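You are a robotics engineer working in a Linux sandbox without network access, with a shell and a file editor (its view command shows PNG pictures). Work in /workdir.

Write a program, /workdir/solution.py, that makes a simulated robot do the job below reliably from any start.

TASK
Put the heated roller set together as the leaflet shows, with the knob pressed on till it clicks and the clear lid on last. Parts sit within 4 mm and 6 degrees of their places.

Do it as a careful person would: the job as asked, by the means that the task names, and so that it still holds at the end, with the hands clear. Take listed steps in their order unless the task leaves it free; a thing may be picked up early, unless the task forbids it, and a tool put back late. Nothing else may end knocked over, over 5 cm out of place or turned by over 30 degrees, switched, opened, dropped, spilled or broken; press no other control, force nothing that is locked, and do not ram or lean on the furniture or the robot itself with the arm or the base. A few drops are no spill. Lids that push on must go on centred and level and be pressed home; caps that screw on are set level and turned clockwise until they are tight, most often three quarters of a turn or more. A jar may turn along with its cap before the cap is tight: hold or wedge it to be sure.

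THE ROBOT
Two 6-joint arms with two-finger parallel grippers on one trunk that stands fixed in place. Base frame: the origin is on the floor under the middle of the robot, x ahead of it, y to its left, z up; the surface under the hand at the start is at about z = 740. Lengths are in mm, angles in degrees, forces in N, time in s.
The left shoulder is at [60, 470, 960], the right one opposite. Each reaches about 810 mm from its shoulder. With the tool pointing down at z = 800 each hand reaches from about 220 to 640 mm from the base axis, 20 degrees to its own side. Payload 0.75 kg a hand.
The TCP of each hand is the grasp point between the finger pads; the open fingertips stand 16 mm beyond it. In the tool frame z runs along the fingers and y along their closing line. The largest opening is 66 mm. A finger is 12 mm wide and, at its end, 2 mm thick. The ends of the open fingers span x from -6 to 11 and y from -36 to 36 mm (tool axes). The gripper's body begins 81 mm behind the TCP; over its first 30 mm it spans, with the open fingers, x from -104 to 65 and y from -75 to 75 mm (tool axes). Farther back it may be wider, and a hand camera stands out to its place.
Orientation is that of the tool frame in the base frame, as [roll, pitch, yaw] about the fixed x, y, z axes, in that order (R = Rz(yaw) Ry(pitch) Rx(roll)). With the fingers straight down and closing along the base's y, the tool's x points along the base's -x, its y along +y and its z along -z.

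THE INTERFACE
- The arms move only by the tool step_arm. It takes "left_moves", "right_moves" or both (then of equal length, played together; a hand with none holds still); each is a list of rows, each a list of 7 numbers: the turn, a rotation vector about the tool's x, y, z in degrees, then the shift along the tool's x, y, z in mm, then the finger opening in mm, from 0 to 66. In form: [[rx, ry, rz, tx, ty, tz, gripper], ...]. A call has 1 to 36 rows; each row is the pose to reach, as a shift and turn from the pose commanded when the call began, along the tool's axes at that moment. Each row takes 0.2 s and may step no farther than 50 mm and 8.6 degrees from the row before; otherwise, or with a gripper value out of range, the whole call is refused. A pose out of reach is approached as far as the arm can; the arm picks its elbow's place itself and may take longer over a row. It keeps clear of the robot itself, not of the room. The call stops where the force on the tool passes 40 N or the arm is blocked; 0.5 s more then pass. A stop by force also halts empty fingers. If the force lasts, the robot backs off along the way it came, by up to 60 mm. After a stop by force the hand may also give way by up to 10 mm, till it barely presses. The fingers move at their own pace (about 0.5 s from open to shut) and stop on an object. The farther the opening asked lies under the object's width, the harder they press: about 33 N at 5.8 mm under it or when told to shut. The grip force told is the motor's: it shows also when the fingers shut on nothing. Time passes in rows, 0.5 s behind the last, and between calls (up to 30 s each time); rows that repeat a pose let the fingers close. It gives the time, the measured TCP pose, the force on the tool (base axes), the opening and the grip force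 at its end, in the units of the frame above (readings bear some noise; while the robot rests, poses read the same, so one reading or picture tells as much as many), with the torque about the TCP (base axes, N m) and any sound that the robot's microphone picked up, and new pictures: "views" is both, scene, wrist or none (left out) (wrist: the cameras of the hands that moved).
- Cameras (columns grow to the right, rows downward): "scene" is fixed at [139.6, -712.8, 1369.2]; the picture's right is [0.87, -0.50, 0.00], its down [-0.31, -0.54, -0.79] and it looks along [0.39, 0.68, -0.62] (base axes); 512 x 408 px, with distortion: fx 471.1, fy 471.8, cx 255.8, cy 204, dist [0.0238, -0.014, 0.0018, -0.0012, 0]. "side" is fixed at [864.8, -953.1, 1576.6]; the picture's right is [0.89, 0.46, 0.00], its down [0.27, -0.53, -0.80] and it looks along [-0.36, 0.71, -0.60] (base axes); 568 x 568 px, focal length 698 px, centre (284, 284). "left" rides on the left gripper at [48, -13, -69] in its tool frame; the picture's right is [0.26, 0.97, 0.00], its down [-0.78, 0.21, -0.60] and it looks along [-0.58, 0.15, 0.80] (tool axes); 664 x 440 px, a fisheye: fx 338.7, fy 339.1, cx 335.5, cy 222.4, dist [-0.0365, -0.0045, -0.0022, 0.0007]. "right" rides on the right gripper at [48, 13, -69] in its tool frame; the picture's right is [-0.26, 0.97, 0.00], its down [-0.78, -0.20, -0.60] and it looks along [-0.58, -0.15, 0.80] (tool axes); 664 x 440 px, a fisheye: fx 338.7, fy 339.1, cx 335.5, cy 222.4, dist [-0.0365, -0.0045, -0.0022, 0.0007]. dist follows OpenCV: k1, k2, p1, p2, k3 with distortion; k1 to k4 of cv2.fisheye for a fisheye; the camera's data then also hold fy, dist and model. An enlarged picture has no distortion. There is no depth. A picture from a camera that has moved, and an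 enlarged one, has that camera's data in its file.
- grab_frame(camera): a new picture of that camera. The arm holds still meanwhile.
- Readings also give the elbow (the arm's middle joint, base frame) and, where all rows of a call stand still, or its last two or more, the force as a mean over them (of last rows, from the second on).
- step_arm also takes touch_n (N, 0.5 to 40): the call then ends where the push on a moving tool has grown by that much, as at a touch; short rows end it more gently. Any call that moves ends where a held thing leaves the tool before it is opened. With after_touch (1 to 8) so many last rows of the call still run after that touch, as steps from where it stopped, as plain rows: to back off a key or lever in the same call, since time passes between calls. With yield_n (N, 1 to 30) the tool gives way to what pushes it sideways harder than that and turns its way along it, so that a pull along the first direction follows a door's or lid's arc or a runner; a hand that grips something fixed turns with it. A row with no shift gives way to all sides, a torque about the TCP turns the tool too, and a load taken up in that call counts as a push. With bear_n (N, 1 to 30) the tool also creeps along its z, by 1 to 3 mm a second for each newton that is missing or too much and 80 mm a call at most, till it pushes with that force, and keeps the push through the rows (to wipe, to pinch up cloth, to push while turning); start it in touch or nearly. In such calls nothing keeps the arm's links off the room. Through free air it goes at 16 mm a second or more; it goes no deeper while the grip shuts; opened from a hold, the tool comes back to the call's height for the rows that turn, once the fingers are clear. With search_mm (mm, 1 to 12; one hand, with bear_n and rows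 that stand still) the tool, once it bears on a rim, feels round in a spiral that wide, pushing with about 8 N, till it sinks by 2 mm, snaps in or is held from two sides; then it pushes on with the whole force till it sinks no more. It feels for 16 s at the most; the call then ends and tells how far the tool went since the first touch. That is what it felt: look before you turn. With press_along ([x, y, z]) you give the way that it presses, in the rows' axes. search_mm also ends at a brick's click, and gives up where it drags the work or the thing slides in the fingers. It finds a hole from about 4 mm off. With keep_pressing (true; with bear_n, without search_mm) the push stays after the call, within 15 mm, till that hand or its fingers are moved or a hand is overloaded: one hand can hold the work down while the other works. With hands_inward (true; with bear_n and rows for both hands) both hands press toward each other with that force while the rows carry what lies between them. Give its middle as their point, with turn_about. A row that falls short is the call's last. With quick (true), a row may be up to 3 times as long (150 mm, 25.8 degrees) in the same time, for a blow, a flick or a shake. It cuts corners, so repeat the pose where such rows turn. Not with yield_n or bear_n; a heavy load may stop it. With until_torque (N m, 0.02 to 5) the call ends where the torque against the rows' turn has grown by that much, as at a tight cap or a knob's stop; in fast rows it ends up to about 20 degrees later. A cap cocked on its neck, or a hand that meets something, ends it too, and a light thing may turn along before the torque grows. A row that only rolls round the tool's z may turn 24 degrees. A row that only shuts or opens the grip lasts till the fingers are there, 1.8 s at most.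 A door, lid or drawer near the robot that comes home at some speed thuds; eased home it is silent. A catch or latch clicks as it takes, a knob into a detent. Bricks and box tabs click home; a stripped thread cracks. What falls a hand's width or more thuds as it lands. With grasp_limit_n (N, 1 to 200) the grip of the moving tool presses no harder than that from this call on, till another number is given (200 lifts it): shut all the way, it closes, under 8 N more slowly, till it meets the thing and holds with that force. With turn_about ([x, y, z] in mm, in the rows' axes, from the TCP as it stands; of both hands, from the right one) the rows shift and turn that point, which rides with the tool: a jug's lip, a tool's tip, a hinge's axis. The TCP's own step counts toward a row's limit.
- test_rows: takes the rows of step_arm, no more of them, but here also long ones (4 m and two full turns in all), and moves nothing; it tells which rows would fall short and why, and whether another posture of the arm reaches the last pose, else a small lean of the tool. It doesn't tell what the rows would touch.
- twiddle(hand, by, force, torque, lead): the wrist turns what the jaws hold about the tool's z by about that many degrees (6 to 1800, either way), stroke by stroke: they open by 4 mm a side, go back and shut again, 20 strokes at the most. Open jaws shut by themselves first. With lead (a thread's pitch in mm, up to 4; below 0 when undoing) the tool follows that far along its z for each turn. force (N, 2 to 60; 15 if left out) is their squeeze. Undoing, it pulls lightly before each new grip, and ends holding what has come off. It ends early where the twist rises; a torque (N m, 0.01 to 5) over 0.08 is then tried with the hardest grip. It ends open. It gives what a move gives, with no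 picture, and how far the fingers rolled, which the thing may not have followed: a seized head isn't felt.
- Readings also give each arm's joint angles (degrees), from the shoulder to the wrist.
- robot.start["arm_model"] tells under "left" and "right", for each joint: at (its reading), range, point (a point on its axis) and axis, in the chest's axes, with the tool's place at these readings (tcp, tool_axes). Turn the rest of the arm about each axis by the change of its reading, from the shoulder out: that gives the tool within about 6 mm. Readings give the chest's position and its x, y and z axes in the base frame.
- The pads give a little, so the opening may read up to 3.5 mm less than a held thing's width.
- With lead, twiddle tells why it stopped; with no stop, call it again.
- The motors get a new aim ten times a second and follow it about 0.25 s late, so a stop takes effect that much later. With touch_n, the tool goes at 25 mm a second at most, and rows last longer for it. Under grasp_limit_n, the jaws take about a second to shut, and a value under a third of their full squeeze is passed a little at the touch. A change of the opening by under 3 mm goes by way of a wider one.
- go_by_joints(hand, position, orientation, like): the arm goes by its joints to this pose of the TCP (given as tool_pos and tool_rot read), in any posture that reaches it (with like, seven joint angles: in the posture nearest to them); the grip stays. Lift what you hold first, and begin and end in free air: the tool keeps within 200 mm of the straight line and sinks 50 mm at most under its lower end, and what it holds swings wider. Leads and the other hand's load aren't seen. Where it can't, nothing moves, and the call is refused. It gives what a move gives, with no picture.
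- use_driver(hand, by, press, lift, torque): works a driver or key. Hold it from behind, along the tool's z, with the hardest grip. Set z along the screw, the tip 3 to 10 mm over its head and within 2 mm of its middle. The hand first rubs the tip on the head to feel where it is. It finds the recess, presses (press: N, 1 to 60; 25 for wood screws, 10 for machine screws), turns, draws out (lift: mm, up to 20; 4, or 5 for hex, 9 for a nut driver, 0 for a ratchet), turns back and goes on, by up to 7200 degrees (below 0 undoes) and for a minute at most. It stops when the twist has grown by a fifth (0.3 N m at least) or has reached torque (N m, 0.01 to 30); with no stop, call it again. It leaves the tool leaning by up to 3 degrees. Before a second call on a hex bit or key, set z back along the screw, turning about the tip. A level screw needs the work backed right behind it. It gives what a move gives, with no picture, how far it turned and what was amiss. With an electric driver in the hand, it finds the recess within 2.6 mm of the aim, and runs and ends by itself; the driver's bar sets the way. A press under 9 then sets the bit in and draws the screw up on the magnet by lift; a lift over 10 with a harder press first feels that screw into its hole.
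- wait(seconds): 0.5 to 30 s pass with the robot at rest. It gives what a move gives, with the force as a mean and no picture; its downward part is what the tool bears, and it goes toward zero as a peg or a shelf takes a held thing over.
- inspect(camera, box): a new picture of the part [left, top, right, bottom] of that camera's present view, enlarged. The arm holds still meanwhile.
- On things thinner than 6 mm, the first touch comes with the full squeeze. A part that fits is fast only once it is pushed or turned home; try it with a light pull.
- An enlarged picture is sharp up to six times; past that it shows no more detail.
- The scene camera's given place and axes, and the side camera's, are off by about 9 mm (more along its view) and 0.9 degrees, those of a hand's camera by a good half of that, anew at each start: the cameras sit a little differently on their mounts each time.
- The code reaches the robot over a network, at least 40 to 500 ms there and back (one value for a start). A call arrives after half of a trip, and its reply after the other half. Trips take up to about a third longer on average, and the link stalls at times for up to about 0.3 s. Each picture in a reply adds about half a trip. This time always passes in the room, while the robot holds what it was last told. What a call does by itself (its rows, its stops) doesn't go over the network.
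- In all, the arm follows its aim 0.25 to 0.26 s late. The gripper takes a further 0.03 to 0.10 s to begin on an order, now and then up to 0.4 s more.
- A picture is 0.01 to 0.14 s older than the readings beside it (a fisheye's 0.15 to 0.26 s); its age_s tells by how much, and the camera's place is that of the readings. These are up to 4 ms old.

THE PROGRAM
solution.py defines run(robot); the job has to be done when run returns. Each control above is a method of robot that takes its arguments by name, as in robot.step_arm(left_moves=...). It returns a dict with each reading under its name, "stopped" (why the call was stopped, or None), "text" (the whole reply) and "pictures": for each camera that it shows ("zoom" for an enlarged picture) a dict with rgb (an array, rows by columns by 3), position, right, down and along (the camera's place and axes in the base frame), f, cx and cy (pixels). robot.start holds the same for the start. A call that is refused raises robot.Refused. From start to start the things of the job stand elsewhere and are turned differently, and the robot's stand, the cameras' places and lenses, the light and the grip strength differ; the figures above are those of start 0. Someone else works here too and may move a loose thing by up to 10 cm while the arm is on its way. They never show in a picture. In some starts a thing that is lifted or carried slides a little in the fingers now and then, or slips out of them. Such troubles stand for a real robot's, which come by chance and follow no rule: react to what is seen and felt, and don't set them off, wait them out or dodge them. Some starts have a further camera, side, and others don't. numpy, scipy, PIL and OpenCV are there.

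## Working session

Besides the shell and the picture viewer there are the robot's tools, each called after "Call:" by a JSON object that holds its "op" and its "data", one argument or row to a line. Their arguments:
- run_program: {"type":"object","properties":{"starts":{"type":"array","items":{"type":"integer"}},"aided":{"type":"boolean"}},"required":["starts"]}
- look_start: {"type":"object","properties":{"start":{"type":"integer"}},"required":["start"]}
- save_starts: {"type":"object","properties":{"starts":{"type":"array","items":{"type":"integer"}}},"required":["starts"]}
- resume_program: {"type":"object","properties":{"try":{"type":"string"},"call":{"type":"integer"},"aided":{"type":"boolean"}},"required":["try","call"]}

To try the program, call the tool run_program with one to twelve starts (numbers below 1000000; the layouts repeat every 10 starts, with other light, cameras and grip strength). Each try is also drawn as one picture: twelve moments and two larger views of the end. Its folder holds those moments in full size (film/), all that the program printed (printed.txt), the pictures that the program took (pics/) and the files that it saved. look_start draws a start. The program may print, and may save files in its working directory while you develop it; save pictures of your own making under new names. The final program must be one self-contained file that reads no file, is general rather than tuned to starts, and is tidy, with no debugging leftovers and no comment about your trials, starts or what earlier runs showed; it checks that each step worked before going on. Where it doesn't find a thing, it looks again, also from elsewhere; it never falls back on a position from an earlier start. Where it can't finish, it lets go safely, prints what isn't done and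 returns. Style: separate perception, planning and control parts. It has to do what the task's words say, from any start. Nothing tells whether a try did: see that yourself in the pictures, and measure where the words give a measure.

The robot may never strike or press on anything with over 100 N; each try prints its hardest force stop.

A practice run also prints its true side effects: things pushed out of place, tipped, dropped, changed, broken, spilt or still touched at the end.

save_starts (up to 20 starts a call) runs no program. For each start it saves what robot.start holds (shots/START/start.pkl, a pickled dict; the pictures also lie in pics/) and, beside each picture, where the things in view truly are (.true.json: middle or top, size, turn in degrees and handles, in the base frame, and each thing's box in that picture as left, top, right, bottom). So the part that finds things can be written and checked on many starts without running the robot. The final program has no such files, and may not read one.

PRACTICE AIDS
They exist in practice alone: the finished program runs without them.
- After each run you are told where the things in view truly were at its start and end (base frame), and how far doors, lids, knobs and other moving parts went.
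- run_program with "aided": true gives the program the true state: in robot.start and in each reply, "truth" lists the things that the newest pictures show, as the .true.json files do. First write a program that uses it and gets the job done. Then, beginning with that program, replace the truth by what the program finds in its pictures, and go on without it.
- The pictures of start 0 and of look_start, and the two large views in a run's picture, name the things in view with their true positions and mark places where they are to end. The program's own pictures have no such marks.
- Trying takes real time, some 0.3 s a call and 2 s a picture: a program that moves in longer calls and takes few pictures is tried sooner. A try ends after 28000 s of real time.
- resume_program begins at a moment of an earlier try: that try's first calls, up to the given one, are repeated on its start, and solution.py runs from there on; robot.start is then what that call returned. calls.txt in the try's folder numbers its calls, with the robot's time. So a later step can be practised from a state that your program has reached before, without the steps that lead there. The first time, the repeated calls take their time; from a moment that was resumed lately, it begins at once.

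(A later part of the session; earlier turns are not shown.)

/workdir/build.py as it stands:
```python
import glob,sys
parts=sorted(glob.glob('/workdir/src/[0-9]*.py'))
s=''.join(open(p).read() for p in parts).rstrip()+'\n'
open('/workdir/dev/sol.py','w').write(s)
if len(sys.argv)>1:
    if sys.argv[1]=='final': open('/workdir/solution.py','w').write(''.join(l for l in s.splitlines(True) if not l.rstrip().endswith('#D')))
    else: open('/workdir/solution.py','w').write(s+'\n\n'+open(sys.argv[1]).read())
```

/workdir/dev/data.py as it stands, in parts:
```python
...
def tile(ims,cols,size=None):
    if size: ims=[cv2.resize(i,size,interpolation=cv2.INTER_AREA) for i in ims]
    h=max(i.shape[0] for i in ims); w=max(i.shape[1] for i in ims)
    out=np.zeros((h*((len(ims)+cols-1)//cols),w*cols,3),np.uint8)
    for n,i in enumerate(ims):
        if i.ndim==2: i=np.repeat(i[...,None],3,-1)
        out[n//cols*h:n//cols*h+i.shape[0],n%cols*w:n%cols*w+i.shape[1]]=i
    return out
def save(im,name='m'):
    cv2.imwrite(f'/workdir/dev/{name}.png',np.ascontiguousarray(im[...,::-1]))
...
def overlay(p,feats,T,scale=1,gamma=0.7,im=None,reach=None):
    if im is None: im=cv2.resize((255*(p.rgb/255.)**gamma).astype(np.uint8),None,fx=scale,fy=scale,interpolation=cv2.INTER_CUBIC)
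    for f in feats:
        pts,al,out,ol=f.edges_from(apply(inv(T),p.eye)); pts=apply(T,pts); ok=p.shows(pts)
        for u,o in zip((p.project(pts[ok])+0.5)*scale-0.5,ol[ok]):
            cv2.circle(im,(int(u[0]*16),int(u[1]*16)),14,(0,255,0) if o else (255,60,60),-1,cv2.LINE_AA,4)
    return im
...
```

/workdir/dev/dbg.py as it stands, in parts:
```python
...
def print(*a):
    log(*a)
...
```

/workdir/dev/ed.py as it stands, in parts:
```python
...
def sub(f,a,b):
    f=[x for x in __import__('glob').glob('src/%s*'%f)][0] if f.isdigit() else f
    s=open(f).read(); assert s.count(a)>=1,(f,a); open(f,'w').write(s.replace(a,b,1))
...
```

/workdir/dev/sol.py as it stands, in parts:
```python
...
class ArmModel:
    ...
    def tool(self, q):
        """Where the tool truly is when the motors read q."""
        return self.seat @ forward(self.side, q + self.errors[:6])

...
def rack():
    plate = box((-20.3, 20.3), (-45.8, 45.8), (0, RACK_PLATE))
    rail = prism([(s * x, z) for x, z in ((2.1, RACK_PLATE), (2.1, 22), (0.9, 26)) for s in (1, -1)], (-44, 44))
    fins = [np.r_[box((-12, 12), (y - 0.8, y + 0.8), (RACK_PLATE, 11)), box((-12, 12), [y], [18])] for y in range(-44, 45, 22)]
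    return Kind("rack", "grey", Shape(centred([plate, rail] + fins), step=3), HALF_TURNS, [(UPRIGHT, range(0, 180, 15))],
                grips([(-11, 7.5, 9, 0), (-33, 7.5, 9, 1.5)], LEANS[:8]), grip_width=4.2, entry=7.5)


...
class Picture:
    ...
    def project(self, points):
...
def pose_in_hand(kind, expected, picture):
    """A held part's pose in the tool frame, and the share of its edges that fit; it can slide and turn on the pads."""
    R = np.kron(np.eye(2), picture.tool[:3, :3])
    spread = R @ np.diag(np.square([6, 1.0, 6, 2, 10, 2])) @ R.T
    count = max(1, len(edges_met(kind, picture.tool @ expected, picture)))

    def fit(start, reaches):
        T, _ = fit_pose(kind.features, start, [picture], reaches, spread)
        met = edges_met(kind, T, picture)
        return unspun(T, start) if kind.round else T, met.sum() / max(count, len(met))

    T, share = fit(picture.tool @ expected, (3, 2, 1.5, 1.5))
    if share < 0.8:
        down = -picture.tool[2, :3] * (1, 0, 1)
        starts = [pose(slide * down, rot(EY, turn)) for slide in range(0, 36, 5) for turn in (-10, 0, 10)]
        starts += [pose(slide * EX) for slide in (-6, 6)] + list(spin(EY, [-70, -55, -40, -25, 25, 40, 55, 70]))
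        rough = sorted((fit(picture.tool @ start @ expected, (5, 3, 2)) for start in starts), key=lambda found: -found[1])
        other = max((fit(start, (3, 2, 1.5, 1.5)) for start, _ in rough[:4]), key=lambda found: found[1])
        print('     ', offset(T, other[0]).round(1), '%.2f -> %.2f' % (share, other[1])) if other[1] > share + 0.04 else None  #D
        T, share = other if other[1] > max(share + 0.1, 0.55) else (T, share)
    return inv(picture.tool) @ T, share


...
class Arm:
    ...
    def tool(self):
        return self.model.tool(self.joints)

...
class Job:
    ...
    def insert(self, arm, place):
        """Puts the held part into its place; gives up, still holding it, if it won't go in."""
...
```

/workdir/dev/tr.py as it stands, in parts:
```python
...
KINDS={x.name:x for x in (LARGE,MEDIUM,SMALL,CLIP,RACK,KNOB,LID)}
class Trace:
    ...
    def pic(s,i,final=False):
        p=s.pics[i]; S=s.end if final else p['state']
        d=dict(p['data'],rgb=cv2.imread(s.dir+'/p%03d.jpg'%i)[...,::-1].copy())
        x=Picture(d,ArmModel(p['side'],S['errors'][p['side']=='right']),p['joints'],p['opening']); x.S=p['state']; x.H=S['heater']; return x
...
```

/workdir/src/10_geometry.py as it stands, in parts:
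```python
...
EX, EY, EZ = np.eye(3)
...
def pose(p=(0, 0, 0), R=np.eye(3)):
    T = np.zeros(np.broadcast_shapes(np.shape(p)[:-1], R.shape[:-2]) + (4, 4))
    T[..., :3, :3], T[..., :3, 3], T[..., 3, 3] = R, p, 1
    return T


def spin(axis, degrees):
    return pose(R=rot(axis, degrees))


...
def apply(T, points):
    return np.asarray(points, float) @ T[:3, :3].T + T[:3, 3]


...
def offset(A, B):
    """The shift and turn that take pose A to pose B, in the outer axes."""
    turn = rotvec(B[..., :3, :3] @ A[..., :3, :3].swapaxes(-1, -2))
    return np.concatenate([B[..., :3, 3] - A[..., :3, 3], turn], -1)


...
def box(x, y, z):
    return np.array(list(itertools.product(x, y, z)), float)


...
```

```bash
cd /workdir; cat src/80_job.py
```

```text
# ======================================================================================
# The job
# ======================================================================================

class Setback(Exception):
    """A step didn't go as planned; the job goes on from what is seen afterwards."""


class Job:
    """Decides what to do next from what is known of the bench, does it and checks it."""

    TRIES = 5

    def __init__(self, robot):
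        self.arms = [Arm(robot, side) for side in SIDE_SIGN]
        self.models = [arm.model for arm in self.arms]
        self.bench = Bench(pose((500, 0, TABLE_HEIGHT - TABLE_LEVEL)))
        self.out, self.held, self.in_hand, self.taken_from = set(self.arms), None, None, None
        self.setbacks, self.surveys = collections.Counter(), 0

    # Getting about

    def relief(self):
        return Relief(self.bench.pieces(without=[self.held]))

    def travel(self, arm, q, opening=None):
        """Takes an arm over all things to these joint angles, with the other arm out of the way."""
        for other in self.out - {arm}:
            self.park(other)
        self.out.add(arm)
        self.swing(arm, q, opening)

    def swing(self, arm, q, opening=None):
        points = hand_points(arm.side, arm.width)
        if opening is not None:
            points = np.r_[points, hand_points(arm.side, opening)]
        if self.held:
            points = np.r_[points, apply(self.in_hand, self.held.kind.shape.edge)]
        path = plan_path(arm.model, arm.joints, q, points, self.relief())
        arm.follow(path, None if opening is None else np.where(np.arange(len(path)) < len(path) // 2, arm.opening, opening))

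    def park(self, arm):
        self.swing(arm, inverse(arm.side, pose((280, 420 * SIDE_SIGN[arm.side], 1050), hand_turn(0))))
        self.out.discard(arm)

    # Looking

    def view(self, arm, q):
        self.travel(arm, q, FULL_OPENING)
        return arm.look()

    def survey(self, arm):
        return [self.view(arm, q) for q in survey_views(arm.model, self.bench, self.surveys)]

    def get_bearings(self):
        """Finds the heater, measures both arms against it and finds the leaflet and the parts."""
        bench, sightings, pictures = self.bench, [], []

        def sight(arm, q, shift, turn):
            pictures.append(self.view(arm, q))
            T = find_heater(pictures[-1], bench.heater, shift, turn)
            if T is not None:
                sightings.append((arm.side, arm.joints, inv(pictures[-1].pose) @ T))
                bench.frame = bench.heater = calibrate(sightings, dict(zip(SIDE_SIGN, self.models)), bench.heater if sightings[1:] else T)
            return T is not None

        for arm in self.arms:
            arm.regain(arm.joints)
        if not any(sight(arm, q, 280, 45) for arm in self.arms for q in lookouts(arm.side)):
            raise Setback("the heater isn't to be seen")
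        for arm in self.arms:
            if sum(sight(arm, q, 50, 6) for q in calibration_views(arm.model, bench.heater, 10)) < 5:
                raise Setback("the %s hand's camera sees too little of the heater" % arm.side)
            pictures += self.survey(arm)
        for picture in pictures:
            picture.place()
        overview = Overview(pictures, bench)
        bench.leaflet = overview.leaflet()
        find_parts(overview, bench, [])

    def take_stock(self):
        """Looks over the whole bench, from other places than last time, and finds the heater and the loose parts anew."""
        self.surveys += 1
        bench, former = self.bench, self.bench.loose()
        pictures = [picture for arm in sorted(self.arms, key=lambda arm: arm not in self.out) for picture in self.survey(arm)]
        views = [picture.behind(bench.parts) for picture in best_views(pictures, bench.heater[:3, 3], 100, 3)]
        if all(refit_heater(picture, bench.heater) is None for picture in views):
            sightings = (find_heater(picture, bench.heater, 120, 30) for picture in views)
            bench.move_heater(next((T for T in sightings if T is not None), bench.heater))
        bench.parts = bench.placed()
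        find_seated(pictures, bench)
        find_parts(Overview(pictures, bench), bench, former)
        print('stock', '; '.join('%s t%.0f %.2f' % (p, angle(p.pose[:3, 2], EZ), p.share) for p in bench.loose()), bench.open_places())  #D

    def close_ups(self, part, count):
        """Enlarged pictures of a part from different sides, by the arm that sees it best."""
        arm = min(self.arms, key=lambda arm: norm(part.middle - shoulder(arm.side)) - 100 * (arm in self.out))
        pictures = []
        for q in close_views(arm.model, arm.joints, part.middle, part.kind.radius, self.relief(), count):
            picture = self.view(arm, q)
            pictures.append(picture if part.kind is LID else arm.zoom(picture, part.middle, part.kind.radius + 20))
        return [picture.behind(self.bench.others(part)) for picture in pictures]

    def examine(self, part):
        """Makes sure of how a loose part lies."""
        pictures, part.examined = self.close_ups(part, 3), True
        if pictures:
            T, part.share = knob_pose(part.pose, pictures) if part.kind is KNOB else refit(part.kind, part.pose, pictures, LOOSE)
            if part.share < 0.75 and part.kind is not KNOB:
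                other, _ = find_pose(part.kind, pose(self.bench.on_ground(part.middle), part.pose[:3, :3]), pictures)
                T, part.share = max((T, part.share), (other, agreement(part.kind, other, pictures)), key=lambda fit: fit[1])
            print('examined', part, offset(part.pose, T), 't%.0f %.2f' % (angle(T[:3, 2], EZ), part.share))  #D
            part.move_to(T)
        if part.share < 0.5:
            self.bench.doubted.append(part)
            raise Setback("the %s isn't as it seemed" % part)

    def local_shift(self, picture):
        """What takes places on the heater to where this picture has them; follows the heater if it has moved."""
        seen = refit_heater(picture.behind(self.bench.parts), self.bench.heater)
        if seen is None:
            print('  heater not seen')  #D
            return np.eye(4)
        off = offset(self.bench.heater, seen)
        print('  heater', off)  #D
        self.bench.move_heater(nudged(self.bench.heater, off * ramp(np.hypot(norm(off[:2]), 1.5 * off[5]), 0.5, 3)))
        return seen @ inv(self.bench.heater)

    def check_hold(self, arm):
        """Measures how the held part lies in the fingers; gives the picture."""
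        kind, picture = self.held.kind, arm.look()
        if arm.empty:
            raise Setback("the %s has slipped out" % kind.name)
        T, share = pose_in_hand(kind, self.in_hand, picture)
        print("  hold", offset(self.in_hand, T), "%.2f w %.1f" % (share, arm.width))  #D
        if share > 0.45:
            self.in_hand = T
        self.held.move_to(arm.tool @ self.in_hand)
        return picture

    def check_place(self, picture, part, place):
        """Whether a part sits in its place: by this picture or, where that leaves a doubt, by closer ones."""
        shift, expected = self.local_shift(picture), part.pose
        T, share = refit(part.kind, shift @ expected, [picture.behind(self.bench.others(part))], IN_PLACE)
        part.move_to(inv(shift) @ T)
        print("  left", part.kind.misfit(part.pose, self.bench.pose_of(place)), "%.2f" % share)  #D
        if share < 0.6 or not self.bench.sits(part, place):
            part.move_to(expected)
            T, share = refit(part.kind, expected, self.close_ups(part, 3), IN_PLACE)
            part.move_to(T)
            print("  left again", part.kind.misfit(part.pose, self.bench.pose_of(place)), "%.2f" % share)  #D
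        return share > 0.45 and self.bench.sits(part, place)

    def check_all(self):
        """Looks whether all parts that were put in are still in their places."""
        arm, middle = min(self.arms, key=lambda arm: arm not in self.out), apply(self.bench.heater, (0, 0, 30))
        pictures = [self.view(arm, q) for q in close_views(arm.model, arm.joints, middle, 130, self.relief(), 3)]
        for part in (part for part in self.bench.placed() if part.kind is not KNOB):
            seen = Part(part.kind, *refit(part.kind, part.pose, [p.behind(self.bench.others(part)) for p in pictures], IN_PLACE))
            print("  all", part.place, part.kind.misfit(seen.pose, self.bench.pose_of(part.place)), "%.2f" % seen.share)  #D
            if seen.share < 0.45 or not self.bench.sits(seen, part.place):
                T, share = refit(part.kind, part.pose, self.close_ups(part, 3), IN_PLACE)
                part.move_to(T)
                print("  all again", part.kind.misfit(part.pose, self.bench.pose_of(part.place)), "%.2f" % share)  #D
                if share < 0.3 or share > 0.55 and not self.bench.sits(part, part.place):
                    part.place = None
        if self.bench.open_places()[1:]:
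            raise Setback("a part has left its place")

    # Handling

    def pick(self, arm, part, tool):
        """Takes a part with the tool at this pose; doesn't if it lies otherwise than was planned for."""
        kind, before = part.kind, part.pose
        self.travel(arm, arm.model.joints(tool @ pose(-STAND_OFF * EZ)), kind.grip_width + PICK_ROOM)
        T, share = refit(kind, before, [arm.look().behind(self.bench.others(part))], (8, 8, 1.5, 4, 4, 12))
        off = offset(before, T)
        print("pick", part, arm.side, "lean %.0f" % angle(tool[:3, 2], -EZ), off, "%.2f" % share)  #D
        if share < 0.55 and not (part.examined and share > 0.35):
            if part.examined:
                raise Setback("the %s isn't there" % part)
            self.examine(part)
            return False
        part.move_to(T)
        if norm(off[:3]) > 5 or norm(off[3:]) > 10:
            return False
        tool = T @ inv(before) @ tool
        arm.glide(tool @ pose(-22 * EZ))
        arm.settle(tool @ pose(-22 * EZ), (1.5, 1.5, 1.5))
        arm.glide(tool, 8)
        arm.settle(tool, (1.0, 1.2, 1.5), tries=3)
        arm.set_opening(0)
        print("  width %.1f" % arm.width, offset(tool, arm.tool))  #D
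        if abs(arm.width - kind.grip_width + 1) > 1.5 + kind.grip_width / 8:
            arm.set_opening(kind.grip_width + PICK_ROOM)
            arm.glide(tool @ pose(-STAND_OFF * EZ), free=False)
            raise Setback("the fingers missed the %s" % part)
        self.held, self.in_hand, self.taken_from = part, inv(arm.tool) @ T, T
        arm.glide(shifted(arm.tool, 30 * EZ), free=False)
        self.check_hold(arm)
        return True

    def lower(self, arm, target, entry):
        """Lines the held part up over a pose and lowers it there; gives how far above it has stuck."""
        foot = self.held.kind.foot(target)
        frame, radii = self.in_hand @ inv(target) @ foot, [1.2, 2.2, 3.2] if entry else []

        def tool_at(height):
            return shifted(foot, EZ * height) @ inv(frame)

        def height():
            return (arm.tool @ frame)[2, 3] - foot[2, 3]

        arm.glide(tool_at(entry + 4), 8)
        arm.settle(shifted(foot, EZ * (entry + 4)), (0.7, 1.5, 0.8) if entry else (1.5, 2, 1.5), frame, tries=5)
        print("  over", offset(shifted(foot, EZ * (entry + 4)), arm.tool @ frame), arm.joints[2].round())  #D
        for aim, enough in ((entry - 7, entry - 3.5), (0, 2.0), (-3, 2.0)):
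            if height() > enough > 0:
                arm.glide(tool_at(aim), 8, free=False)
                print("  at %.0f" % aim, offset(foot, arm.tool @ frame))  #D
                while radii and height() > max(enough, self.held.kind.slack):
                    arm.wiggle(tool_at(height() - 7), radii.pop(0))
                    print("  WIGGLE", offset(foot, arm.tool @ frame))  #D
                if height() > max(aim, 0) + 6:
                    break
        return height()

    def press_home(self, arm):
        """Pushes the held knob down, harder and harder, until it clicks."""
        for force in (6, 12, 16, 20, 24, 28):
            if not arm.clicked:
                arm.bear(self.in_hand, force)
                print("  press", force, offset(self.bench.pose_of(15), arm.tool @ self.in_hand)[:3], arm.force)  #D
        arm.bear(self.in_hand, 0)
        return arm.clicked

    def let_go(self, arm):
        part, self.held = self.held, None
        arm.set_opening(max(part.kind.release_opening, arm.width + 6))
        arm.glide(shifted(arm.tool, 45 * EZ), 10, free=False)

    def best_pose(self, arm, goals):
        """Of these goals for the held part and their twins, the pose that the arm reaches best, and its cost."""
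        options = np.array([goal.pose for goal in goals])[:, None] @ self.held.kind.twins
        cost = hold_cost(arm.model, self.held.kind, options @ inv(self.in_hand), self.relief(), goals[0].on_ground)
        cost += np.array([[goal.cost] for goal in goals])
        return options.reshape(-1, 4, 4)[cost.argmin()], cost.min()

    def hover(self, arm, place):
        """Brings the held part over its place; gives the pose to lower it to, or None if the grip doesn't allow one."""
        for _ in range(4):
            target, cost = self.best_pose(arm, goals_in_place(self.bench, place))
            if not np.isfinite(cost):
                break
            before, relative = self.in_hand, inv(self.bench.pose_of(place)) @ target
            tool = shifted(target, EZ * (self.held.kind.entry + 12)) @ inv(before)
            way = offset(arm.tool, tool)
            if norm(way[:2]) < 6 and norm(way[3:]) < 5:
                arm.glide(tool, 10, free=False)
            else:
                self.travel(arm, arm.model.joints(tool))
            shift = self.local_shift(self.check_hold(arm))
            if norm(offset(before, self.in_hand) / (4, 4, 4, 6, 6, 6)) < 1:
                return shift @ self.bench.pose_of(place) @ relative
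        return None

    def insert(self, arm, place):
        """Puts the held part into its place; gives up, still holding it, if it won't go in."""
        part, kind = self.held, self.held.kind
        for aside in np.r_[np.zeros((2, 3)), disc(1.8, 0, sides=3) @ rot(EZ, 60 * self.setbacks[place])]:
            target, arm.clicked = self.hover(arm, place), False
            if target is None:
                break
            height = self.lower(arm, shifted(target, aside), kind.entry)
            if height < kind.slack and (kind is not KNOB or self.press_home(arm)):
                part.move_to(self.bench.pose_of(place))
                self.let_go(arm)
                if kind is not KNOB and not self.check_place(arm.look(), part, place):
                    raise Setback("the %s doesn't sit in its place" % part)
                part.place = place
                return True
            print("  JAM %.1f" % height)  #D
            arm.glide(shifted(target, EZ * (kind.entry + 12)) @ inv(self.in_hand), 10, free=False)
        return False

    def set_down(self, arm, planned=None):
        """Stands the held part on the mat: as planned if that can still be done, else wherever it can."""
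        part, kind = self.held, self.held.kind
        target, cost = self.best_pose(arm, [planned]) if planned else (None, np.inf)
        for turns in (kind.uprights, kind.rests):
            if cost > AWKWARD:
                goals = [Goal(self.taken_from, True, AWKWARD)] + goals_on_mat(self.bench, kind, self.relief(), turns, 12)
                target, cost = self.best_pose(arm, goals)
        self.travel(arm, arm.model.joints(shifted(target, 15 * EZ) @ inv(self.in_hand)))
        self.check_hold(arm)
        self.lower(arm, target, 0)
        part.move_to(target)
        part.examined = False
        self.let_go(arm)

    # The steps in their order

    def fill(self, place):
        """Gets a part into this place, moving it or its neighbours to better spots first where that is needed."""
        kind = PLACES[place][0]
        for _ in range(12):
            goals = goals_in_place(self.bench, place)
            moves = [plan_moves(self.models, self.bench, part, goals) for part in self.bench.loose(kind)]
            if not moves:
                raise Setback("no %s is to be seen" % kind.name)
            move = with_room(self.models, self.bench, min(moves, key=lambda option: option.cost), goals)
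            part, feasible = move.part, np.isfinite(move.cost)
            print('plan', place, part, '%.1f' % move.cost, feasible and ('via' if move.end.on_ground else 'direct'))  #D
            if not part.examined and (part.kind is KNOB or part.share < 0.7 or not feasible):
                self.examine(part)
            elif not feasible:
                raise Setback("the %s can't be got at" % part)
            elif self.pick(arm := self.arms[move.arm], part, move.tool):
                if not move.end.on_ground and self.insert(arm, place):
                    return
                self.set_down(arm, move.end if move.end.on_ground else None)
        raise Setback("the %s won't go into its place" % kind.name)

    def next_place(self):
        """The leaflet's next place; of those for one kind, the farthest first."""
        vacant = self.bench.open_places()
        kinds = [PLACES[place][0] for place in vacant]
        ready = [place for place, kind in zip(vacant, kinds) if self.setbacks[place] < self.TRIES
                 and not (kind is CLIP and RACK in kinds) and not (kind is LID and len(vacant) > 1)]
        ready = [place for place in ready if PLACES[place][0] is PLACES[ready[0]][0]]
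        return max(ready, key=lambda place: min(norm(self.bench.pose_of(place)[:3, 3] - shoulder(side)) for side in SIDE_SIGN), default=None)

    def recover(self):
        """Frees the arms and the hands after a setback."""
        for arm in self.arms:
            if not arm.aim_known:
                arm.come_free()
        for arm in self.out if self.held else ():
            if arm.empty:
                part, self.held = self.held, None
                part.move_to(part.kind.standing_on(self.bench.on_ground((arm.tool @ self.in_hand)[:3, 3]), part.pose[:3, :3]))
            else:
                self.set_down(arm)

    def assemble(self):
        """Fills the places one by one; after a setback, or while parts are missing, it first takes stock."""
        upset = any(self.bench.missing().values())
        while (place := self.next_place()) is not None:
            try:
                if upset:
                    self.recover()
                    self.take_stock()
                    upset = False
                    continue
                if PLACES[place][0] is LID:
                    self.check_all()
                self.fill(place)
            except (Setback, Stopped) as trouble:
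                print("SETBACK:", place, trouble)  #D
                self.setbacks[place] += 1
                upset = True

    def finish(self):
        """Puts down whatever is still held and takes both hands away from the bench."""
        for _ in range(self.TRIES):
            with contextlib.suppress(Setback, Stopped):
                self.recover()
                for arm in list(self.out):
                    self.park(arm)
                return


def run(robot):
    job = Job(robot)
    try:
        job.get_bearings()
        job.assemble()
    except (Setback, Stopped) as trouble:
        print("Gave up: %s." % trouble)
    job.finish()
    undone = collections.Counter(PLACES[place][0].name for place in job.bench.open_places())
    print("Not in place: " + ", ".join("%d x %s" % item[::-1] for item in undone.items()) if undone else "The set is put together.")
```

```bash
cd /workdir; cat dev/ed.py; python3 - <<'E'
import sys; sys.path.insert(0,'/workdir/dev')
from ed import *
sub('30','(2.1, 22), (0.9, 26))','(2.1, 21.5), (0.9, 25))')
sub('30','box((-12, 12), [y], [18])','box((-12, 12), [y], [15.5])')
sub('80','        if share > 0.45:\n            self.in_hand = T','        if share > 0.4:\n            self.in_hand = T')
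E
python3 build.py; cat dev/h1.py; cat dev/s2.py; cat dev/dbg.py; cat dev/stat.py
```

```text
import os; os.chdir('/workdir')
def sub(f,a,b):
    f=[x for x in __import__('glob').glob('src/%s*'%f)][0] if f.isdigit() else f
    s=open(f).read(); assert s.count(a)>=1,(f,a); open(f,'w').write(s.replace(a,b,1))
def cut(f,a,b,new):
    f=[x for x in __import__('glob').glob('src/%s*'%f)][0] if f.isdigit() else f
    s=open(f).read(); i=s.index(a); j=s.index(b,i) if b else len(s); open(f,'w').write(s[:i]+new+s[j:])
from tr import *
import re
out=[]
for d in sorted(sum([glob.glob('/workdir/runs/%03d_start*'%int(r)) for r in sys.argv[2:]],[]))[int(sys.argv[1])::2]:
    n,k=map(int,re.findall(r'(\d+)_start(\d+)',d)[0]); t=Trace(n,k); cur=None
    for i,p in enumerate(t.pics[:-1]):
        S=p['state']
        if S['held'] is None: cur=None; continue
        K=KINDS[S['parts'][S['held']][0]]
        if cur is None: cur=S['in_hand']
        P=t.pic(i); T,sh=pose_in_hand(K,cur,P); o=offset(cur,T); was=t.pics[i+1]['state']['in_hand']; dd=offset(was,T)
        if K.round: dd[3:]=[angle(was[:3,2],T[:3,2]),0,0]
        if norm(o[:3])>4 or norm(o[3:])>8 or sh<0.5 or norm(dd[:3])>2 or norm(dd[3:])>4: print(n,k,i,K.name[:5],o.round(1),'%.2f'%sh,'diff %.1f %.1f'%(norm(dd[:3]),norm(dd[3:])),flush=True)
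        if sh>0.4: cur=T
from data import *
from c1 import KN
ks=sorted(DIRS,key=lambda k:k%10)[int(sys.argv[1])::2]; R={}
for k in ks:
    D=load(k); H=D['H']; t0=time.time(); O=Overview([p for p in D['P'] if p.tag!='close' and (len(sys.argv)<3 or p.tag=='survey')],Bench(H)); t1=time.time()
    th=[(kind_of(t['name']),np.array(t['centre']),t['tilt']) for t in D['things']]+[(KNOB,np.r_[KN[k],755],-1)]
    B=Bench(H); find_parts(O,B,[]); parts=B.parts
    near=lambda p:min([t for t in th if t[0] is p.kind],key=lambda t:norm(t[1]-p.pose[:3,3]))
    off=np.median([p.pose[:3,3]-near(p)[1] for p in parts],0); line=[]
    for p in parts:
        t=near(p); e=norm(p.pose[:3,3]-off-t[1]); tl=angle(p.pose[:3,2],EZ); tl=min(tl,180-tl)
        if e>4.5 or abs(tl-t[2])>5 or p.share<0.8 or p.kind is KNOB: line.append('%s %.2f'%(p.kind.name[:2],p.share)+(' !e%.0f'%e if e>4.5 else '')+(' !t%.0f(%d)'%(tl,t[2]) if abs(tl-t[2])>5 else ''))
    L=O.leaflet(); print(k,len(parts),H[:2,3].round(),heading(H[:3,0]).round(),', '.join(line),'%.1f %.1f'%(t1-t0,time.time()-t1),flush=True)
    if len(sys.argv)<3: pickle.dump(dict(parts=[(p.kind.name,p.pose) for p in parts],leaflet=L),open(DIRS[k]+'/parts.pkl','wb'))
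# ---- development harness ----
import pickle,glob,os,sys,builtins,copy,time,re
np.set_printoptions(suppress=True,precision=1,linewidth=200)
_LOG=open('log.txt','w'); _PICS=[]; _CALLS=[]; _STATES={}; _J=[]
KINDS={x.name:x for x in (LARGE,MEDIUM,SMALL,CLIP,RACK,KNOB,LID)}
def log(*a):
    builtins.print('[%d p%d]'%(len(_CALLS),len(_PICS)),*a,file=_LOG,flush=True)
def print(*a):
    log(*a)
class _Robot:
    def __init__(s,r): s._r=r; s.start=r.start; s.Refused=r.Refused
    def __getattr__(s,n):
        f=getattr(s._r,n)
        def g(**k):
            x=f(**k); _CALLS.append((n,{a:b for a,b in k.items()},{a:b for a,b in x.items() if a!='pictures'}))
            t=[l for l in x.get('text','').split('\n') if re.search('sound|heard|click|thud|stop',l,re.I)]
            if t: log('TEXT',' | '.join(t)[:400])
            return x
        return g
_pi=Picture.__init__
def _pinit(s,data,model,joints,opening):
    _pi(s,data,model,joints,opening)
    if not _J: return
    j=_J[0]; n=len(_PICS); cv2.imwrite('p%03d.jpg'%n,np.asarray(data['rgb'])[...,::-1],[1,97,cv2.IMWRITE_JPEG_SAMPLING_FACTOR,cv2.IMWRITE_JPEG_SAMPLING_FACTOR_444])
    _PICS.append(dict(data={a:b for a,b in data.items() if a!='rgb'},side=model.side,joints=joints,opening=opening,call=len(_CALLS),state=_state(j)))
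Picture.__init__=_pinit
def _state(j):
    return copy.deepcopy(dict(errors=[m.errors for m in j.models],lag=[(a.lag.weights,a.lag.doubt) for a in j.arms],aim=[(a.aim,a.aim_known,a.opening) for a in j.arms],
        heater=j.bench.heater,frame=j.bench.frame,leaflet=j.bench.leaflet,parts=[(p.kind.name,p.pose,p.share,p.place) for p in j.bench.parts],out=[a.side for a in j.out],
        held=j.bench.parts.index(j.held) if j.held in j.bench.parts else None,in_hand=j.in_hand,call=len(_CALLS),clock=_CALLS[-1][2].get('clock',-1) if _CALLS else 0))
def _restore(j,S):
    for a,e,l,m in zip(j.arms,S['errors'],S['lag'],S['aim']):
        a.model.correct(e); a.lag.weights,a.lag.doubt=l; a.aim,a.aim_known,a.opening=m
    j.bench.heater,j.bench.leaflet=S['heater'],S['leaflet']; j.bench.parts=[]; j.bench.frame=S.get('frame',S['heater'])
    for n,T,s,pl in S['parts']: p=Part(KINDS[n],T,s); p.place=pl; j.bench.parts.append(p)
    j.out={a for a in j.arms if a.side in S['out']}; j.held=None if S['held'] is None else j.bench.parts[S['held']]; j.in_hand=S['in_hand']
_ji=Job.__init__
def _jinit(s,robot): _ji(s,robot); _J.append(s)
Job.__init__=_jinit
_gb=Job.get_bearings
def _get(s):
    st=s.arms[0].robot.start
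    if st['clock']>0:
        best=None
        for f in glob.glob('/workdir/runs/*_start%s*/states.pkl'%re.search(r'start(\d+)',os.getcwd()).group(1)):
            for S in pickle.load(open(f,'rb')).values():
                if abs(S['clock']-st['clock'])<0.02: best=S
        _restore(s,best); log('resumed',best['call']); return
    _gb(s)
    log('heater',s.bench.heater[:3,3],heading(s.bench.heater[:3,0]).round(1),[m.errors for m in s.models])
    log('; '.join('%s t%.0f %.2f'%(p,angle(p.pose[:3,2],EZ),p.share) for p in s.bench.parts))
Job.get_bearings=_get
_pk=Job.pick
def _pick(s,*a):
    _STATES[len(_CALLS)]=_state(s); return _pk(s,*a)
Job.pick=_pick
_run=run
def run(robot):
    t0=time.time()
    try: _run(_Robot(robot))
    except BaseException:
        import traceback; log(traceback.format_exc()); raise
    finally:
        pickle.dump(_STATES,open('states.pkl','wb')); pickle.dump(dict(pics=_PICS,calls=_CALLS,end=_state(_J[0])),open('trace.pkl','wb')); log('real %.0f s'%(time.time()-t0))
        L=open('log.txt').read(); builtins.print('setbacks',L.count('SETBACK'),'jams',L.count('JAM'),L.split('\n')[-3][-90:],L.split('\n')[-2])
import sys,glob,re,numpy as np
np.set_printoptions(suppress=True,precision=2,linewidth=200)
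for d in sorted(glob.glob('/workdir/runs/%03d_start*'%int(sys.argv[1]))):
    L=open(d+'/log.txt').read().split('\n')
    num=lambda l:[float(x) for x in re.findall(r'-?\d+\.\d*',l.split(']',1)[1])]
    al=np.array([num(l) for l in L if re.search(r'  all \d',l)]); le=np.array([num(l) for l in L if '  left [' in l]); ho=np.array([num(l) for l in L if '  hold ' in l])
    pk=np.array([num(l)[-1] for l in L if '] pick ' in l])
    c=lambda s:sum(s in l for l in L)
    print(d.split('start')[1],'all',al[:,:3].max(0) if len(al) else '',al[:,3].min() if len(al) else '','left',le[:,:3].max(0),le[:,3].min(),'again',c('again'),'pick',len(pk),np.sort(pk)[:2],'hold',ho[:,6].min(),'slides',int(((np.linalg.norm(ho[:,:3],axis=1)>5)|(np.linalg.norm(ho[:,3:6],axis=1)>8)).sum()),'wig',c('WIGGLE'),'unseen',c('not seen'),'exam',c('examined'),'stock',c('stock'))
```

```bash
cd /workdir/dev; export OMP_NUM_THREADS=1; (timeout 550 python3 h1.py 0 19 20 > /tmp/h0.txt 2>&1 &  timeout 550 python3 h1.py 1 19 20 > /tmp/h1.txt 2>&1; wait); cat /tmp/h0.txt /tmp/h1.txt | cut -c1-140; cat tr.py
```

```text
      [ 0.  -0.1  0.5  1.8  0.1 -0. ] 0.79 -> 0.84
      [-0.1 -0.1  0.   0.1 -0.2  0. ] 0.78 -> 0.86
19 21 87 small [-2.6 -1.4  3.2 -0.  -2.9 -0.1] 0.67 diff 0.1 0.1
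19 21 88 small [ 1.3 -0.8 -2.5 -0.2  2.9 -0.6] 0.77 diff 6.5 3.5
19 21 89 small [ 1.1 -0.2 -1.3 -0.1  0.9 -0.2] 0.79 diff 6.3 3.7
      [ 0.   0.  -0.   0.   0.   0.3] 0.73 -> 0.83
19 26 89 small [ 0.1  0.   0.4  0.1  0.2 -0.1] 0.85 diff 2.3 3.1
19 28 44 large [-0.4 -0.3 -0.3 -0.2  0.5  0.3] 0.86 diff 2.3 4.9
19 28 45 large [ 0.1 -0.  -0.1 -0.  -0.6  0.1] 0.81 diff 1.6 5.3
19 28 68 mediu [-0.4 -0.   0.1 -0.2 -0.3  0.2] 0.89 diff 1.4 6.6
19 28 69 mediu [ 0.2 -0.1 -0.2 -0.1  0.7  0.1] 0.91 diff 1.5 6.8
      [-0.1  0.2 -0.1 -0.3 -1.   0.2] 0.69 -> 0.74
      [ 0.   0.1 -0.  -0.   0.  -0. ] 0.78 -> 0.82
20 20 77 small [-0.2 -0.  -0.6  0.1 -0.5 -0.1] 0.89 diff 1.8 7.0
20 20 78 small [ 0.2  0.  -0.2  0.1  0.1 -0.1] 0.94 diff 1.6 6.2
20 20 86 small [ 0.2 -0.1 -2.4 -0.  -3.3  0.1] 0.75 diff 2.0 5.2
      [  0.6  -0.2 -24.1  -1.7   0.1   0. ] 0.22 -> 0.84
20 30 88 large [13.2 -1.4 23.2  0.4 -0.7 -0.2] 0.84 diff 0.1 0.1
20 30 108 small [ 0.6  0.2 -0.4 -0.2 -0.3  0.1] 0.86 diff 1.7 6.6
20 30 111 small [-0.  -0.2  0.3 -1.2 -0.1  1.2] 0.84 diff 5.9 7.4
20 30 112 small [ 0.2 -0.1 -0.2  0.6 -0.7 -0.5] 0.80 diff 4.6 8.5
20 30 128 clip [ 0.   0.  -0.7  0.9 -8.1 -0.5] 0.84 diff 0.0 0.2
      [ 0.4  5.1 -6.4  2.4 -1.5  0. ] 0.21 -> 0.73
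20 30 175 lid [ 5.7  0.   5.8 -0.1  2.6  0.2] 0.73 diff 0.0 0.0
20 32 38 large [ 0.   0.1  0.  -0.   0.6  0. ] 0.77 diff 1.6 4.3
20 32 39 large [-0.1  0.2  0.7  0.2 -0.  -0.2] 0.89 diff 2.0 4.8
20 32 74 small [ 0.   0.5 -0.4 -0.1 -0.2  0.1] 0.84 diff 1.0 4.4
20 32 75 small [ 0.3  0.1 -0.3  0.2  0.3 -0.2] 0.87 diff 1.4 5.8
      [-1.2 -3.3  1.4 -2.   3.5  0. ] 0.49 -> 0.73
      [  7.    1.2 -10.4   1.6  -4.5   1.9] 0.39 -> 0.46
20 32 98 clip [-0.3 -0.1 -1.8 -0.7 -1.1  0.5] 0.39 diff 4.1 4.9
      [ 0.6 -5.1  3.  -3.5  2.1 -0.2] 0.47 -> 0.82
20 34 39 large [ 1.   0.1  4.6 -0.2  2.9  0. ] 0.89 diff 0.1 0.0
      [  0.2   0.  -11.6   0.7   0.7   0. ] 0.34 -> 0.73
20 34 42 large [ 9.2 -0.   8.9 -0.2  0.6  0.2] 0.73 diff 1.1 4.7
20 34 43 large [ 0.5 -0.1 -0.4 -0.   0.3  0. ] 0.82 diff 1.0 4.9
      [ 0.3 -0.3 -5.2 -0.9 -1.2  0. ] 0.61 -> 0.88
20 34 75 mediu [ 2.2 -0.5  8.9  1.3 -0.1 -0.3] 0.88 diff 0.1 0.1
20 34 79 small [-0.3 -0.5  0.1  0.   0.1 -0. ] 0.88 diff 1.8 6.6
20 34 80 small [ 0.4 -0.1 -0.2  0.1 -0.1 -0.1] 0.91 diff 1.9 7.5
20 34 84 small [ 0.5  0.  -0.4  0.2  0.1 -0.2] 0.88 diff 1.7 6.9
20 34 88 small [ 0.5 -0.1 -0.3  0.   0.2 -0. ] 0.88 diff 1.9 6.2
      [ 0.  -6.1  0.   0.1  0.2  0. ] 0.58 -> 0.87
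      [-0.1  0.2  0.1  0.  -0.  -0.1] 0.77 -> 0.82
20 34 103 clip [ 0.7  0.3 -0.8 -0.   0.2  0.3] 0.68 diff 8.9 13.8
20 34 104 clip [-0.4 -0.1  0.6 -0.2  0.8  0.2] 0.71 diff 12.0 24.8
20 34 105 clip [ 0.2 -0.  -0.4  0.1  0.   0.6] 0.63 diff 12.7 25.6
      [ 1.8 -0.3  1.6 -6.1 -6.6  2.9] 0.43 -> 0.69
20 34 106 clip [-1.7  1.2 -1.3 -0.7 -8.1 -3.5] 0.69 diff 17.2 30.7
20 34 113 clip [-2.8  0.1  3.1 -0.1 -0.4 -0.4] 0.87 diff 0.1 0.1
      [ 2.1  0.9 -1.3 -0.2 -0.9 -0.1] 0.73 -> 0.80
      [ 0.4  4.8 -5.1 -3.  -0.2 -0.3] 0.41 -> 0.76
20 34 147 lid [ 4.9  0.8  5.4 -0.4 -0.5  0.1] 0.76 diff 0.2 0.0
      [ -0.8  -0.  -10.5  -0.4  -0.8   0. ] 0.31 -> 0.84
19 24 38 large [-0.2  1.3 12.7 -0.6 -0.1  0. ] 0.84 diff 0.2 0.2
      [-1.   0.4 -1.1 -1.9 -4.2  0. ] 0.76 -> 0.84
19 24 48 large [ 0.2  0.3 -0.2 -0.1  0.   0.1] 0.87 diff 2.1 6.4
19 24 49 large [-0.2 -0.   0.4  0.1  0.3 -0.1] 0.75 diff 1.9 6.3
      [ -0.7  -0.4 -19.6  -1.5  -0.8   0. ] 0.22 -> 0.93
19 24 69 mediu [-0.5  0.5 19.2 -0.1  1.4  0. ] 0.93 diff 0.2 0.1
19 24 76 mediu [ 0.1  0.1  4.6 -0.2 -0.4  0. ] 0.91 diff 0.0 0.0
19 24 83 small [ 0.5 -0.4 -0.3 -0.   0.2  0. ] 0.91 diff 1.8 6.7
19 24 84 small [ 1.7  0.2  2.1  0.2  0.3 -0.1] 0.94 diff 2.4 8.2
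      [ 0.  -5.5  0.6  0.6  1.3  0. ] 0.59 -> 0.87
      [-0.4 -0.  -1.8  0.2  3.2 -0. ] 0.79 -> 0.88
19 27 61 large [ 0.3 -0.1 -0.5 -0.1 -0.1  0. ] 0.86 diff 1.6 5.2
19 27 62 large [-0.  -0.1  0.1  0.1  0.1 -0.1] 0.72 diff 1.5 5.1
19 27 63 large [ 0.3  0.2 -0.4 -0.3  3.6  0.2] 0.75 diff 1.7 7.2
19 27 85 mediu [ 0.7 -0.2 -0.1  0.2 -0.4 -0.2] 0.85 diff 1.4 4.3
19 27 86 mediu [-0.1 -0.2  0.2 -0.1 -0.5  0.1] 0.84 diff 1.3 4.2
19 27 97 small [ 0.4 -0.  -0.4  0.   0.3 -0. ] 0.89 diff 1.8 7.1
19 27 98 small [ 0.3  0.1 -0.   0.   0.5 -0. ] 0.89 diff 2.1 7.9
19 27 99 small [ 1.3  0.  -2.   0.1  6.1 -0.1] 0.80 diff 1.8 5.4
      [ 0.2  5.8  0.3 -0.2  1.3  0.1] 0.50 -> 0.73
19 27 110 rack [-5.1 -0.6  2.2 -0.8 -0.8  0.5] 0.73 diff 0.5 0.6
19 29 34 large [-0.1 -0.1  0.3 -0.1 -0.4  0.2] 0.66 diff 3.9 1.5
      [  0.7   1.7 -22.    2.1  -2.    0.1] 0.30 -> 0.83
19 29 60 large [-0.4 -1.1 22.9  1.3  0.2 -0.1] 0.83 diff 11.4 1.6
19 29 63 large [-0.6  0.8 -0.5 -0.2 -0.1  0.2] 0.82 diff 1.2 4.6
19 29 65 large [ 1.2  0.2  1.5 -0.2 -0.8  0.2] 0.83 diff 1.4 4.7
19 29 120 rack [-0.2 -0.3 -0.5 -0.2 -0.6 -0.8] 0.85 diff 2.3 2.5
      [-0.2 -0.1 -1.8  0.2  2.5  0.1] 0.74 -> 0.87
19 29 139 clip [ 0.4  0.1 -0.3 -0.1  2.3  0.4] 0.43 diff 5.3 5.8
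19 29 140 clip [ 0.3  0.  -0.8 -0.4 -3.6  0. ] 0.41 diff 2.6 8.7
      [ 4.  -0.4 -4.8 -4.1 -5.1 -0.7] 0.40 -> 0.51
19 29 141 clip [-0.1 -0.2  0.3  0.9  0.2  0.2] 0.40 diff 2.4 9.1
20 25 50 large [ 0.1  0.   0.6  0.1 -0.2 -0.1] 0.78 diff 2.2 3.4
20 25 60 mediu [-0.3 -0.4 -0.2 -0.   0.   0. ] 0.86 diff 1.7 6.7
20 25 61 mediu [ 0.7 -0.   1.2  0.4 -0.  -0.3] 0.91 diff 1.5 6.8
20 25 65 mediu [ 0.5  0.1 -0.6  0.1 -0.4 -0.1] 0.89 diff 1.5 6.8
20 25 72 small [-0.2 -0.  -0.5 -0.1 -0.3  0.1] 0.83 diff 1.8 7.3
20 25 73 small [ 0.3 -0.1  0.2  0.1  0.6 -0.1] 0.92 diff 1.5 6.0
20 25 138 lid [ 2.7 -0.1  4.9  0.1  0.1 -0.1] 0.89 diff 0.0 0.0
20 31 60 large [-0.2  1.6 -0.5 -0.1 -0.3  0.1] 0.81 diff 1.3 4.3
20 31 61 large [-0.1 -0.1  0.2  0.1  0.2 -0.1] 0.81 diff 1.4 4.8
      [  1.3   0.9 -17.5   0.4  -1.4  -0.1] 0.38 -> 0.93
20 31 79 mediu [15.3  0.   9.8  0.2 -6.9 -0.2] 0.93 diff 2.0 6.0
20 31 80 mediu [ 0.2 -0.  -0.1 -0.1 -0.3  0.1] 0.92 diff 1.9 5.7
20 31 98 small [ 0.5  0.2 -0.4  0.1 -0.2 -0.1] 0.90 diff 1.3 4.8
20 33 75 small [ 0.6 -0.1 -0.4 -0.1 -0.1  0.1] 0.92 diff 1.9 7.3
20 33 76 small [ 0.   0.1  0.1  0.1  0.3 -0.1] 0.92 diff 1.9 7.3
      [ 0.7 -3.8 -1.   1.9 -0.3  1.5] 0.59 -> 0.79
20 33 90 rack [ 1.5 -0.3 -3.  -1.6 -2.7 -0.8] 0.79 diff 4.5 2.5
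20 35 60 mediu [ 0.5  1.4 -0.9  0.  -0.3 -0. ] 0.82 diff 1.4 5.7
20 35 61 mediu [ 0.   0.1  0.3  0.2  0.5 -0.1] 0.88 diff 1.2 5.0
      [-0.3 -0.6  0.4  2.8 -1.6 -0. ] 0.73 -> 0.84
      [-0.9  0.8 -0.8 -4.  -4.1 -0.1] 0.70 -> 0.87
20 35 72 small [ 1.3 -0.2  0.1 -0.7 -4.4  0.7] 0.87 diff 1.4 5.7
      [ 0.5  0.1  0.1 -0.2  1.6 -0.1] 0.79 -> 0.85
      [ 0.1 -0.2 -0.  -0.1  0.1 -0.2] 0.75 -> 0.81
      [ 0.9  0.1  1.  -0.8  0.1  0. ] 0.77 -> 0.89
from data import *
KINDS={x.name:x for x in (LARGE,MEDIUM,SMALL,CLIP,RACK,KNOB,LID)}
class Trace:
    def __init__(s,n,k=''):
        s.dir=sorted(glob.glob('/workdir/runs/%03d_start%s'%(n,k if k!='' else '*')))[0]; s.__dict__.update(pickle.load(open(s.dir+'/trace.pkl','rb')))
    def pic(s,i,final=False):
        p=s.pics[i]; S=s.end if final else p['state']
        d=dict(p['data'],rgb=cv2.imread(s.dir+'/p%03d.jpg'%i)[...,::-1].copy())
        x=Picture(d,ArmModel(p['side'],S['errors'][p['side']=='right']),p['joints'],p['opening']); x.S=p['state']; x.H=S['heater']; return x
    def bench(s,S):
        B=Bench(S['heater']); B.leaflet=S['leaflet']; B.frame=S.get('frame',S['heater'])
        for n,T,sh,pl in S['parts']: p=Part(KINDS[n],T,sh); p.place=pl; B.parts.append(p)
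        return B,[ArmModel(a,e) for a,e in zip(SIDE_SIGN,S['errors'])]
    def view(s,i,scale=1,over=True,gamma=0.7):
        p=s.pic(i); S=p.S; im=overlay(p,[],np.eye(4),scale,gamma)
        if over:
            for k,(n,T,sh,pl) in enumerate(S['parts']):
                if k==S['held']: T=p.tool@S['in_hand']
                im=overlay(p,KINDS[n].features,T,scale,im=im)
        cv2.putText(im,str(i),(5,20),0,0.7,(255,255,0),2); return im
if __name__=='__main__':
    a=sys.argv[1:]; t=Trace(int(a[0]),a[1]); idx=[x for x in a[2:]]
    save(tile([t.view(int(i.rstrip('n')),over=not i.endswith('n')) for i in idx],2))
```

```bash
cd /workdir/dev; export OMP_NUM_THREADS=1; cat > h2.py <<'E'
from tr import *
ims=[]
for n,k,i in ((19,29,139),(20,32,98)):
    t=Trace(n,k); S=t.pics[i]['state']; K=KINDS[S['parts'][S['held']][0]]; P=t.pic(i); cur=S['in_hand']
    print('down',(-P.tool[2,:3]).round(2))
    T,sh=pose_in_hand(K,cur,P); was=t.pics[i+1]['state']['in_hand']
    T2,sh2=pose_in_hand(K,was,P)
    print(offset(cur,T).round(1),sh,offset(cur,T2).round(1),sh2)
    for TT in (T,T2):
        im=overlay(P,K.features,P.tool@TT,3); c=(P.project(apply(P.tool@TT,np.zeros((1,3))))[0]*3).astype(int)
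        ims.append(im[max(0,c[1]-250):c[1]+250,max(0,c[0]-250):c[0]+250])
save(tile([cv2.resize(i,(500,500)) for i in ims],2))
E
python3 h2.py
```

```text
down [0.7  0.   0.71]
      [ 1.4  0.1  3.6 -3.8 -3.9  1.6] 0.44 -> 0.69
[ 0.4  0.1 -0.3 -0.1  2.3  0.4] 0.42972667149448807 [ 1.3 -1.8  0.6  4.2 -6.5 -3.9] 0.69181435130647
down [0.65 0.06 0.75]
      [ 0.4 -0.  -0.2  1.1  1.6  1.1] 0.75 -> 0.80
[ 0.3  0.  -2.3 -0.4 -3.7  0.5] 0.4241205759929643 [ 1.5  1.9  0.6 -4.9 -1.7  4.8] 0.7502308893425548
```

View /workdir/dev/m.png

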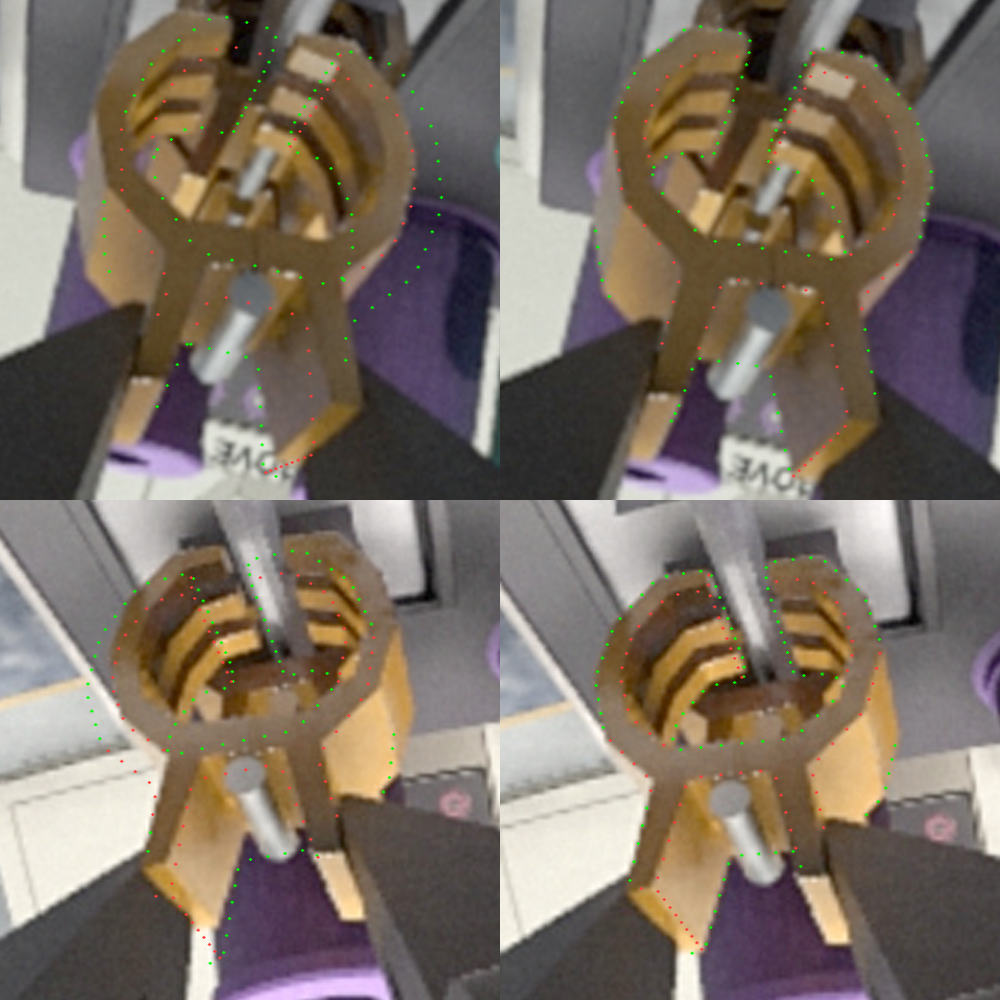

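```bash
cd /workdir; export OMP_NUM_THREADS=1; python3 - <<'E'
import sys; sys.path.insert(0,'/workdir/dev')
from ed import *
sub('50',"starts += [pose(slide * EX) for slide in (-6, 6)] + list(spin(EY, [-70, -55, -40, -25, 25, 40, 55, 70]))",
"starts += [pose((-6, 0, 0)), pose((6, 0, 0)), *spin(EX, [-6, -3, 3, 6]), *spin(EY, [-70, -55, -40, -25, 25, 40, 55, 70])]")
E
python3 build.py; cd dev; python3 h2.py
```

```text
down [0.7  0.   0.71]
      [ 0.1 -1.8 -1.2 -6.3 -8.4 -0.2] 0.43 -> 0.73
      [ 1.4  0.1  3.6 -3.8 -3.9  1.6] 0.44 -> 0.69
[ 1.2 -1.8  0.6  4.5 -6.1 -3.7] 0.7305093690827653 [ 1.3 -1.8  0.6  4.2 -6.5 -3.9] 0.69181435130647
down [0.65 0.06 0.75]
      [ 1.2  1.7 -3.3  6.9  3.6  0.9] 0.42 -> 0.81
      [ 0.4 -0.  -0.2  1.1  1.6  1.1] 0.75 -> 0.80
[ 1.4  1.9  0.9 -6.3 -0.2  4.4] 0.8053304005489088 [ 1.5  1.9  0.6 -4.9 -1.7  4.8] 0.7502308893425548
```

```bash
cd /workdir/dev; export OMP_NUM_THREADS=1; (timeout 550 python3 s2.py 0 x > /tmp/h0.txt 2>&1 &  timeout 550 python3 s2.py 1 x > /tmp/h1.txt 2>&1; wait); cat /tmp/h0.txt /tmp/h1.txt | cut -c1-200; cd ..; python3 build.py dev/dbg.py
```

```text
0 17 [562.  68.] -0.0 la 0.79, cl 0.74, kn 0.92 !e5 !t26(-1) 1.1 12.1
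2 17 [565.  69.] 0.0 kn 0.98 1.0 10.3
14 17 [566.  70.] -0.0 li 0.76, kn 0.82 !e7 !t8(-1) 1.0 13.4
6 17 [572.  71.] 0.0 me 0.79, cl 0.67, kn 0.97 !e9 !t84(-1) 1.0 13.1
8 17 [571.  60.] -1.0 li 0.86 !e5, cl 0.89 !e5, kn 0.88 !t17(-1) 1.0 9.0
11 17 [565.  67.] -0.0 la 0.74, kn 0.92 !e8 1.1 14.4
13 17 [565.  65.] 0.0 ra 0.89 !t7(0), kn 0.88 !t9(-1) 1.0 10.8
5 17 [617.  26.] 1.0 li 0.77 !e5, la 0.93 !e6, cl 0.95 !e6, cl 0.93 !e7, cl 0.84 !e6, kn 0.94 !e6 1.1 11.8
17 17 [563.  69.] 0.0 ra 0.88 !t7(0), kn 0.95 !e12 1.0 9.9
19 17 [578.  71.] 0.0 la 0.80, cl 0.87 !e5, kn 0.93 !e16 !t23(-1) 1.1 11.4
```

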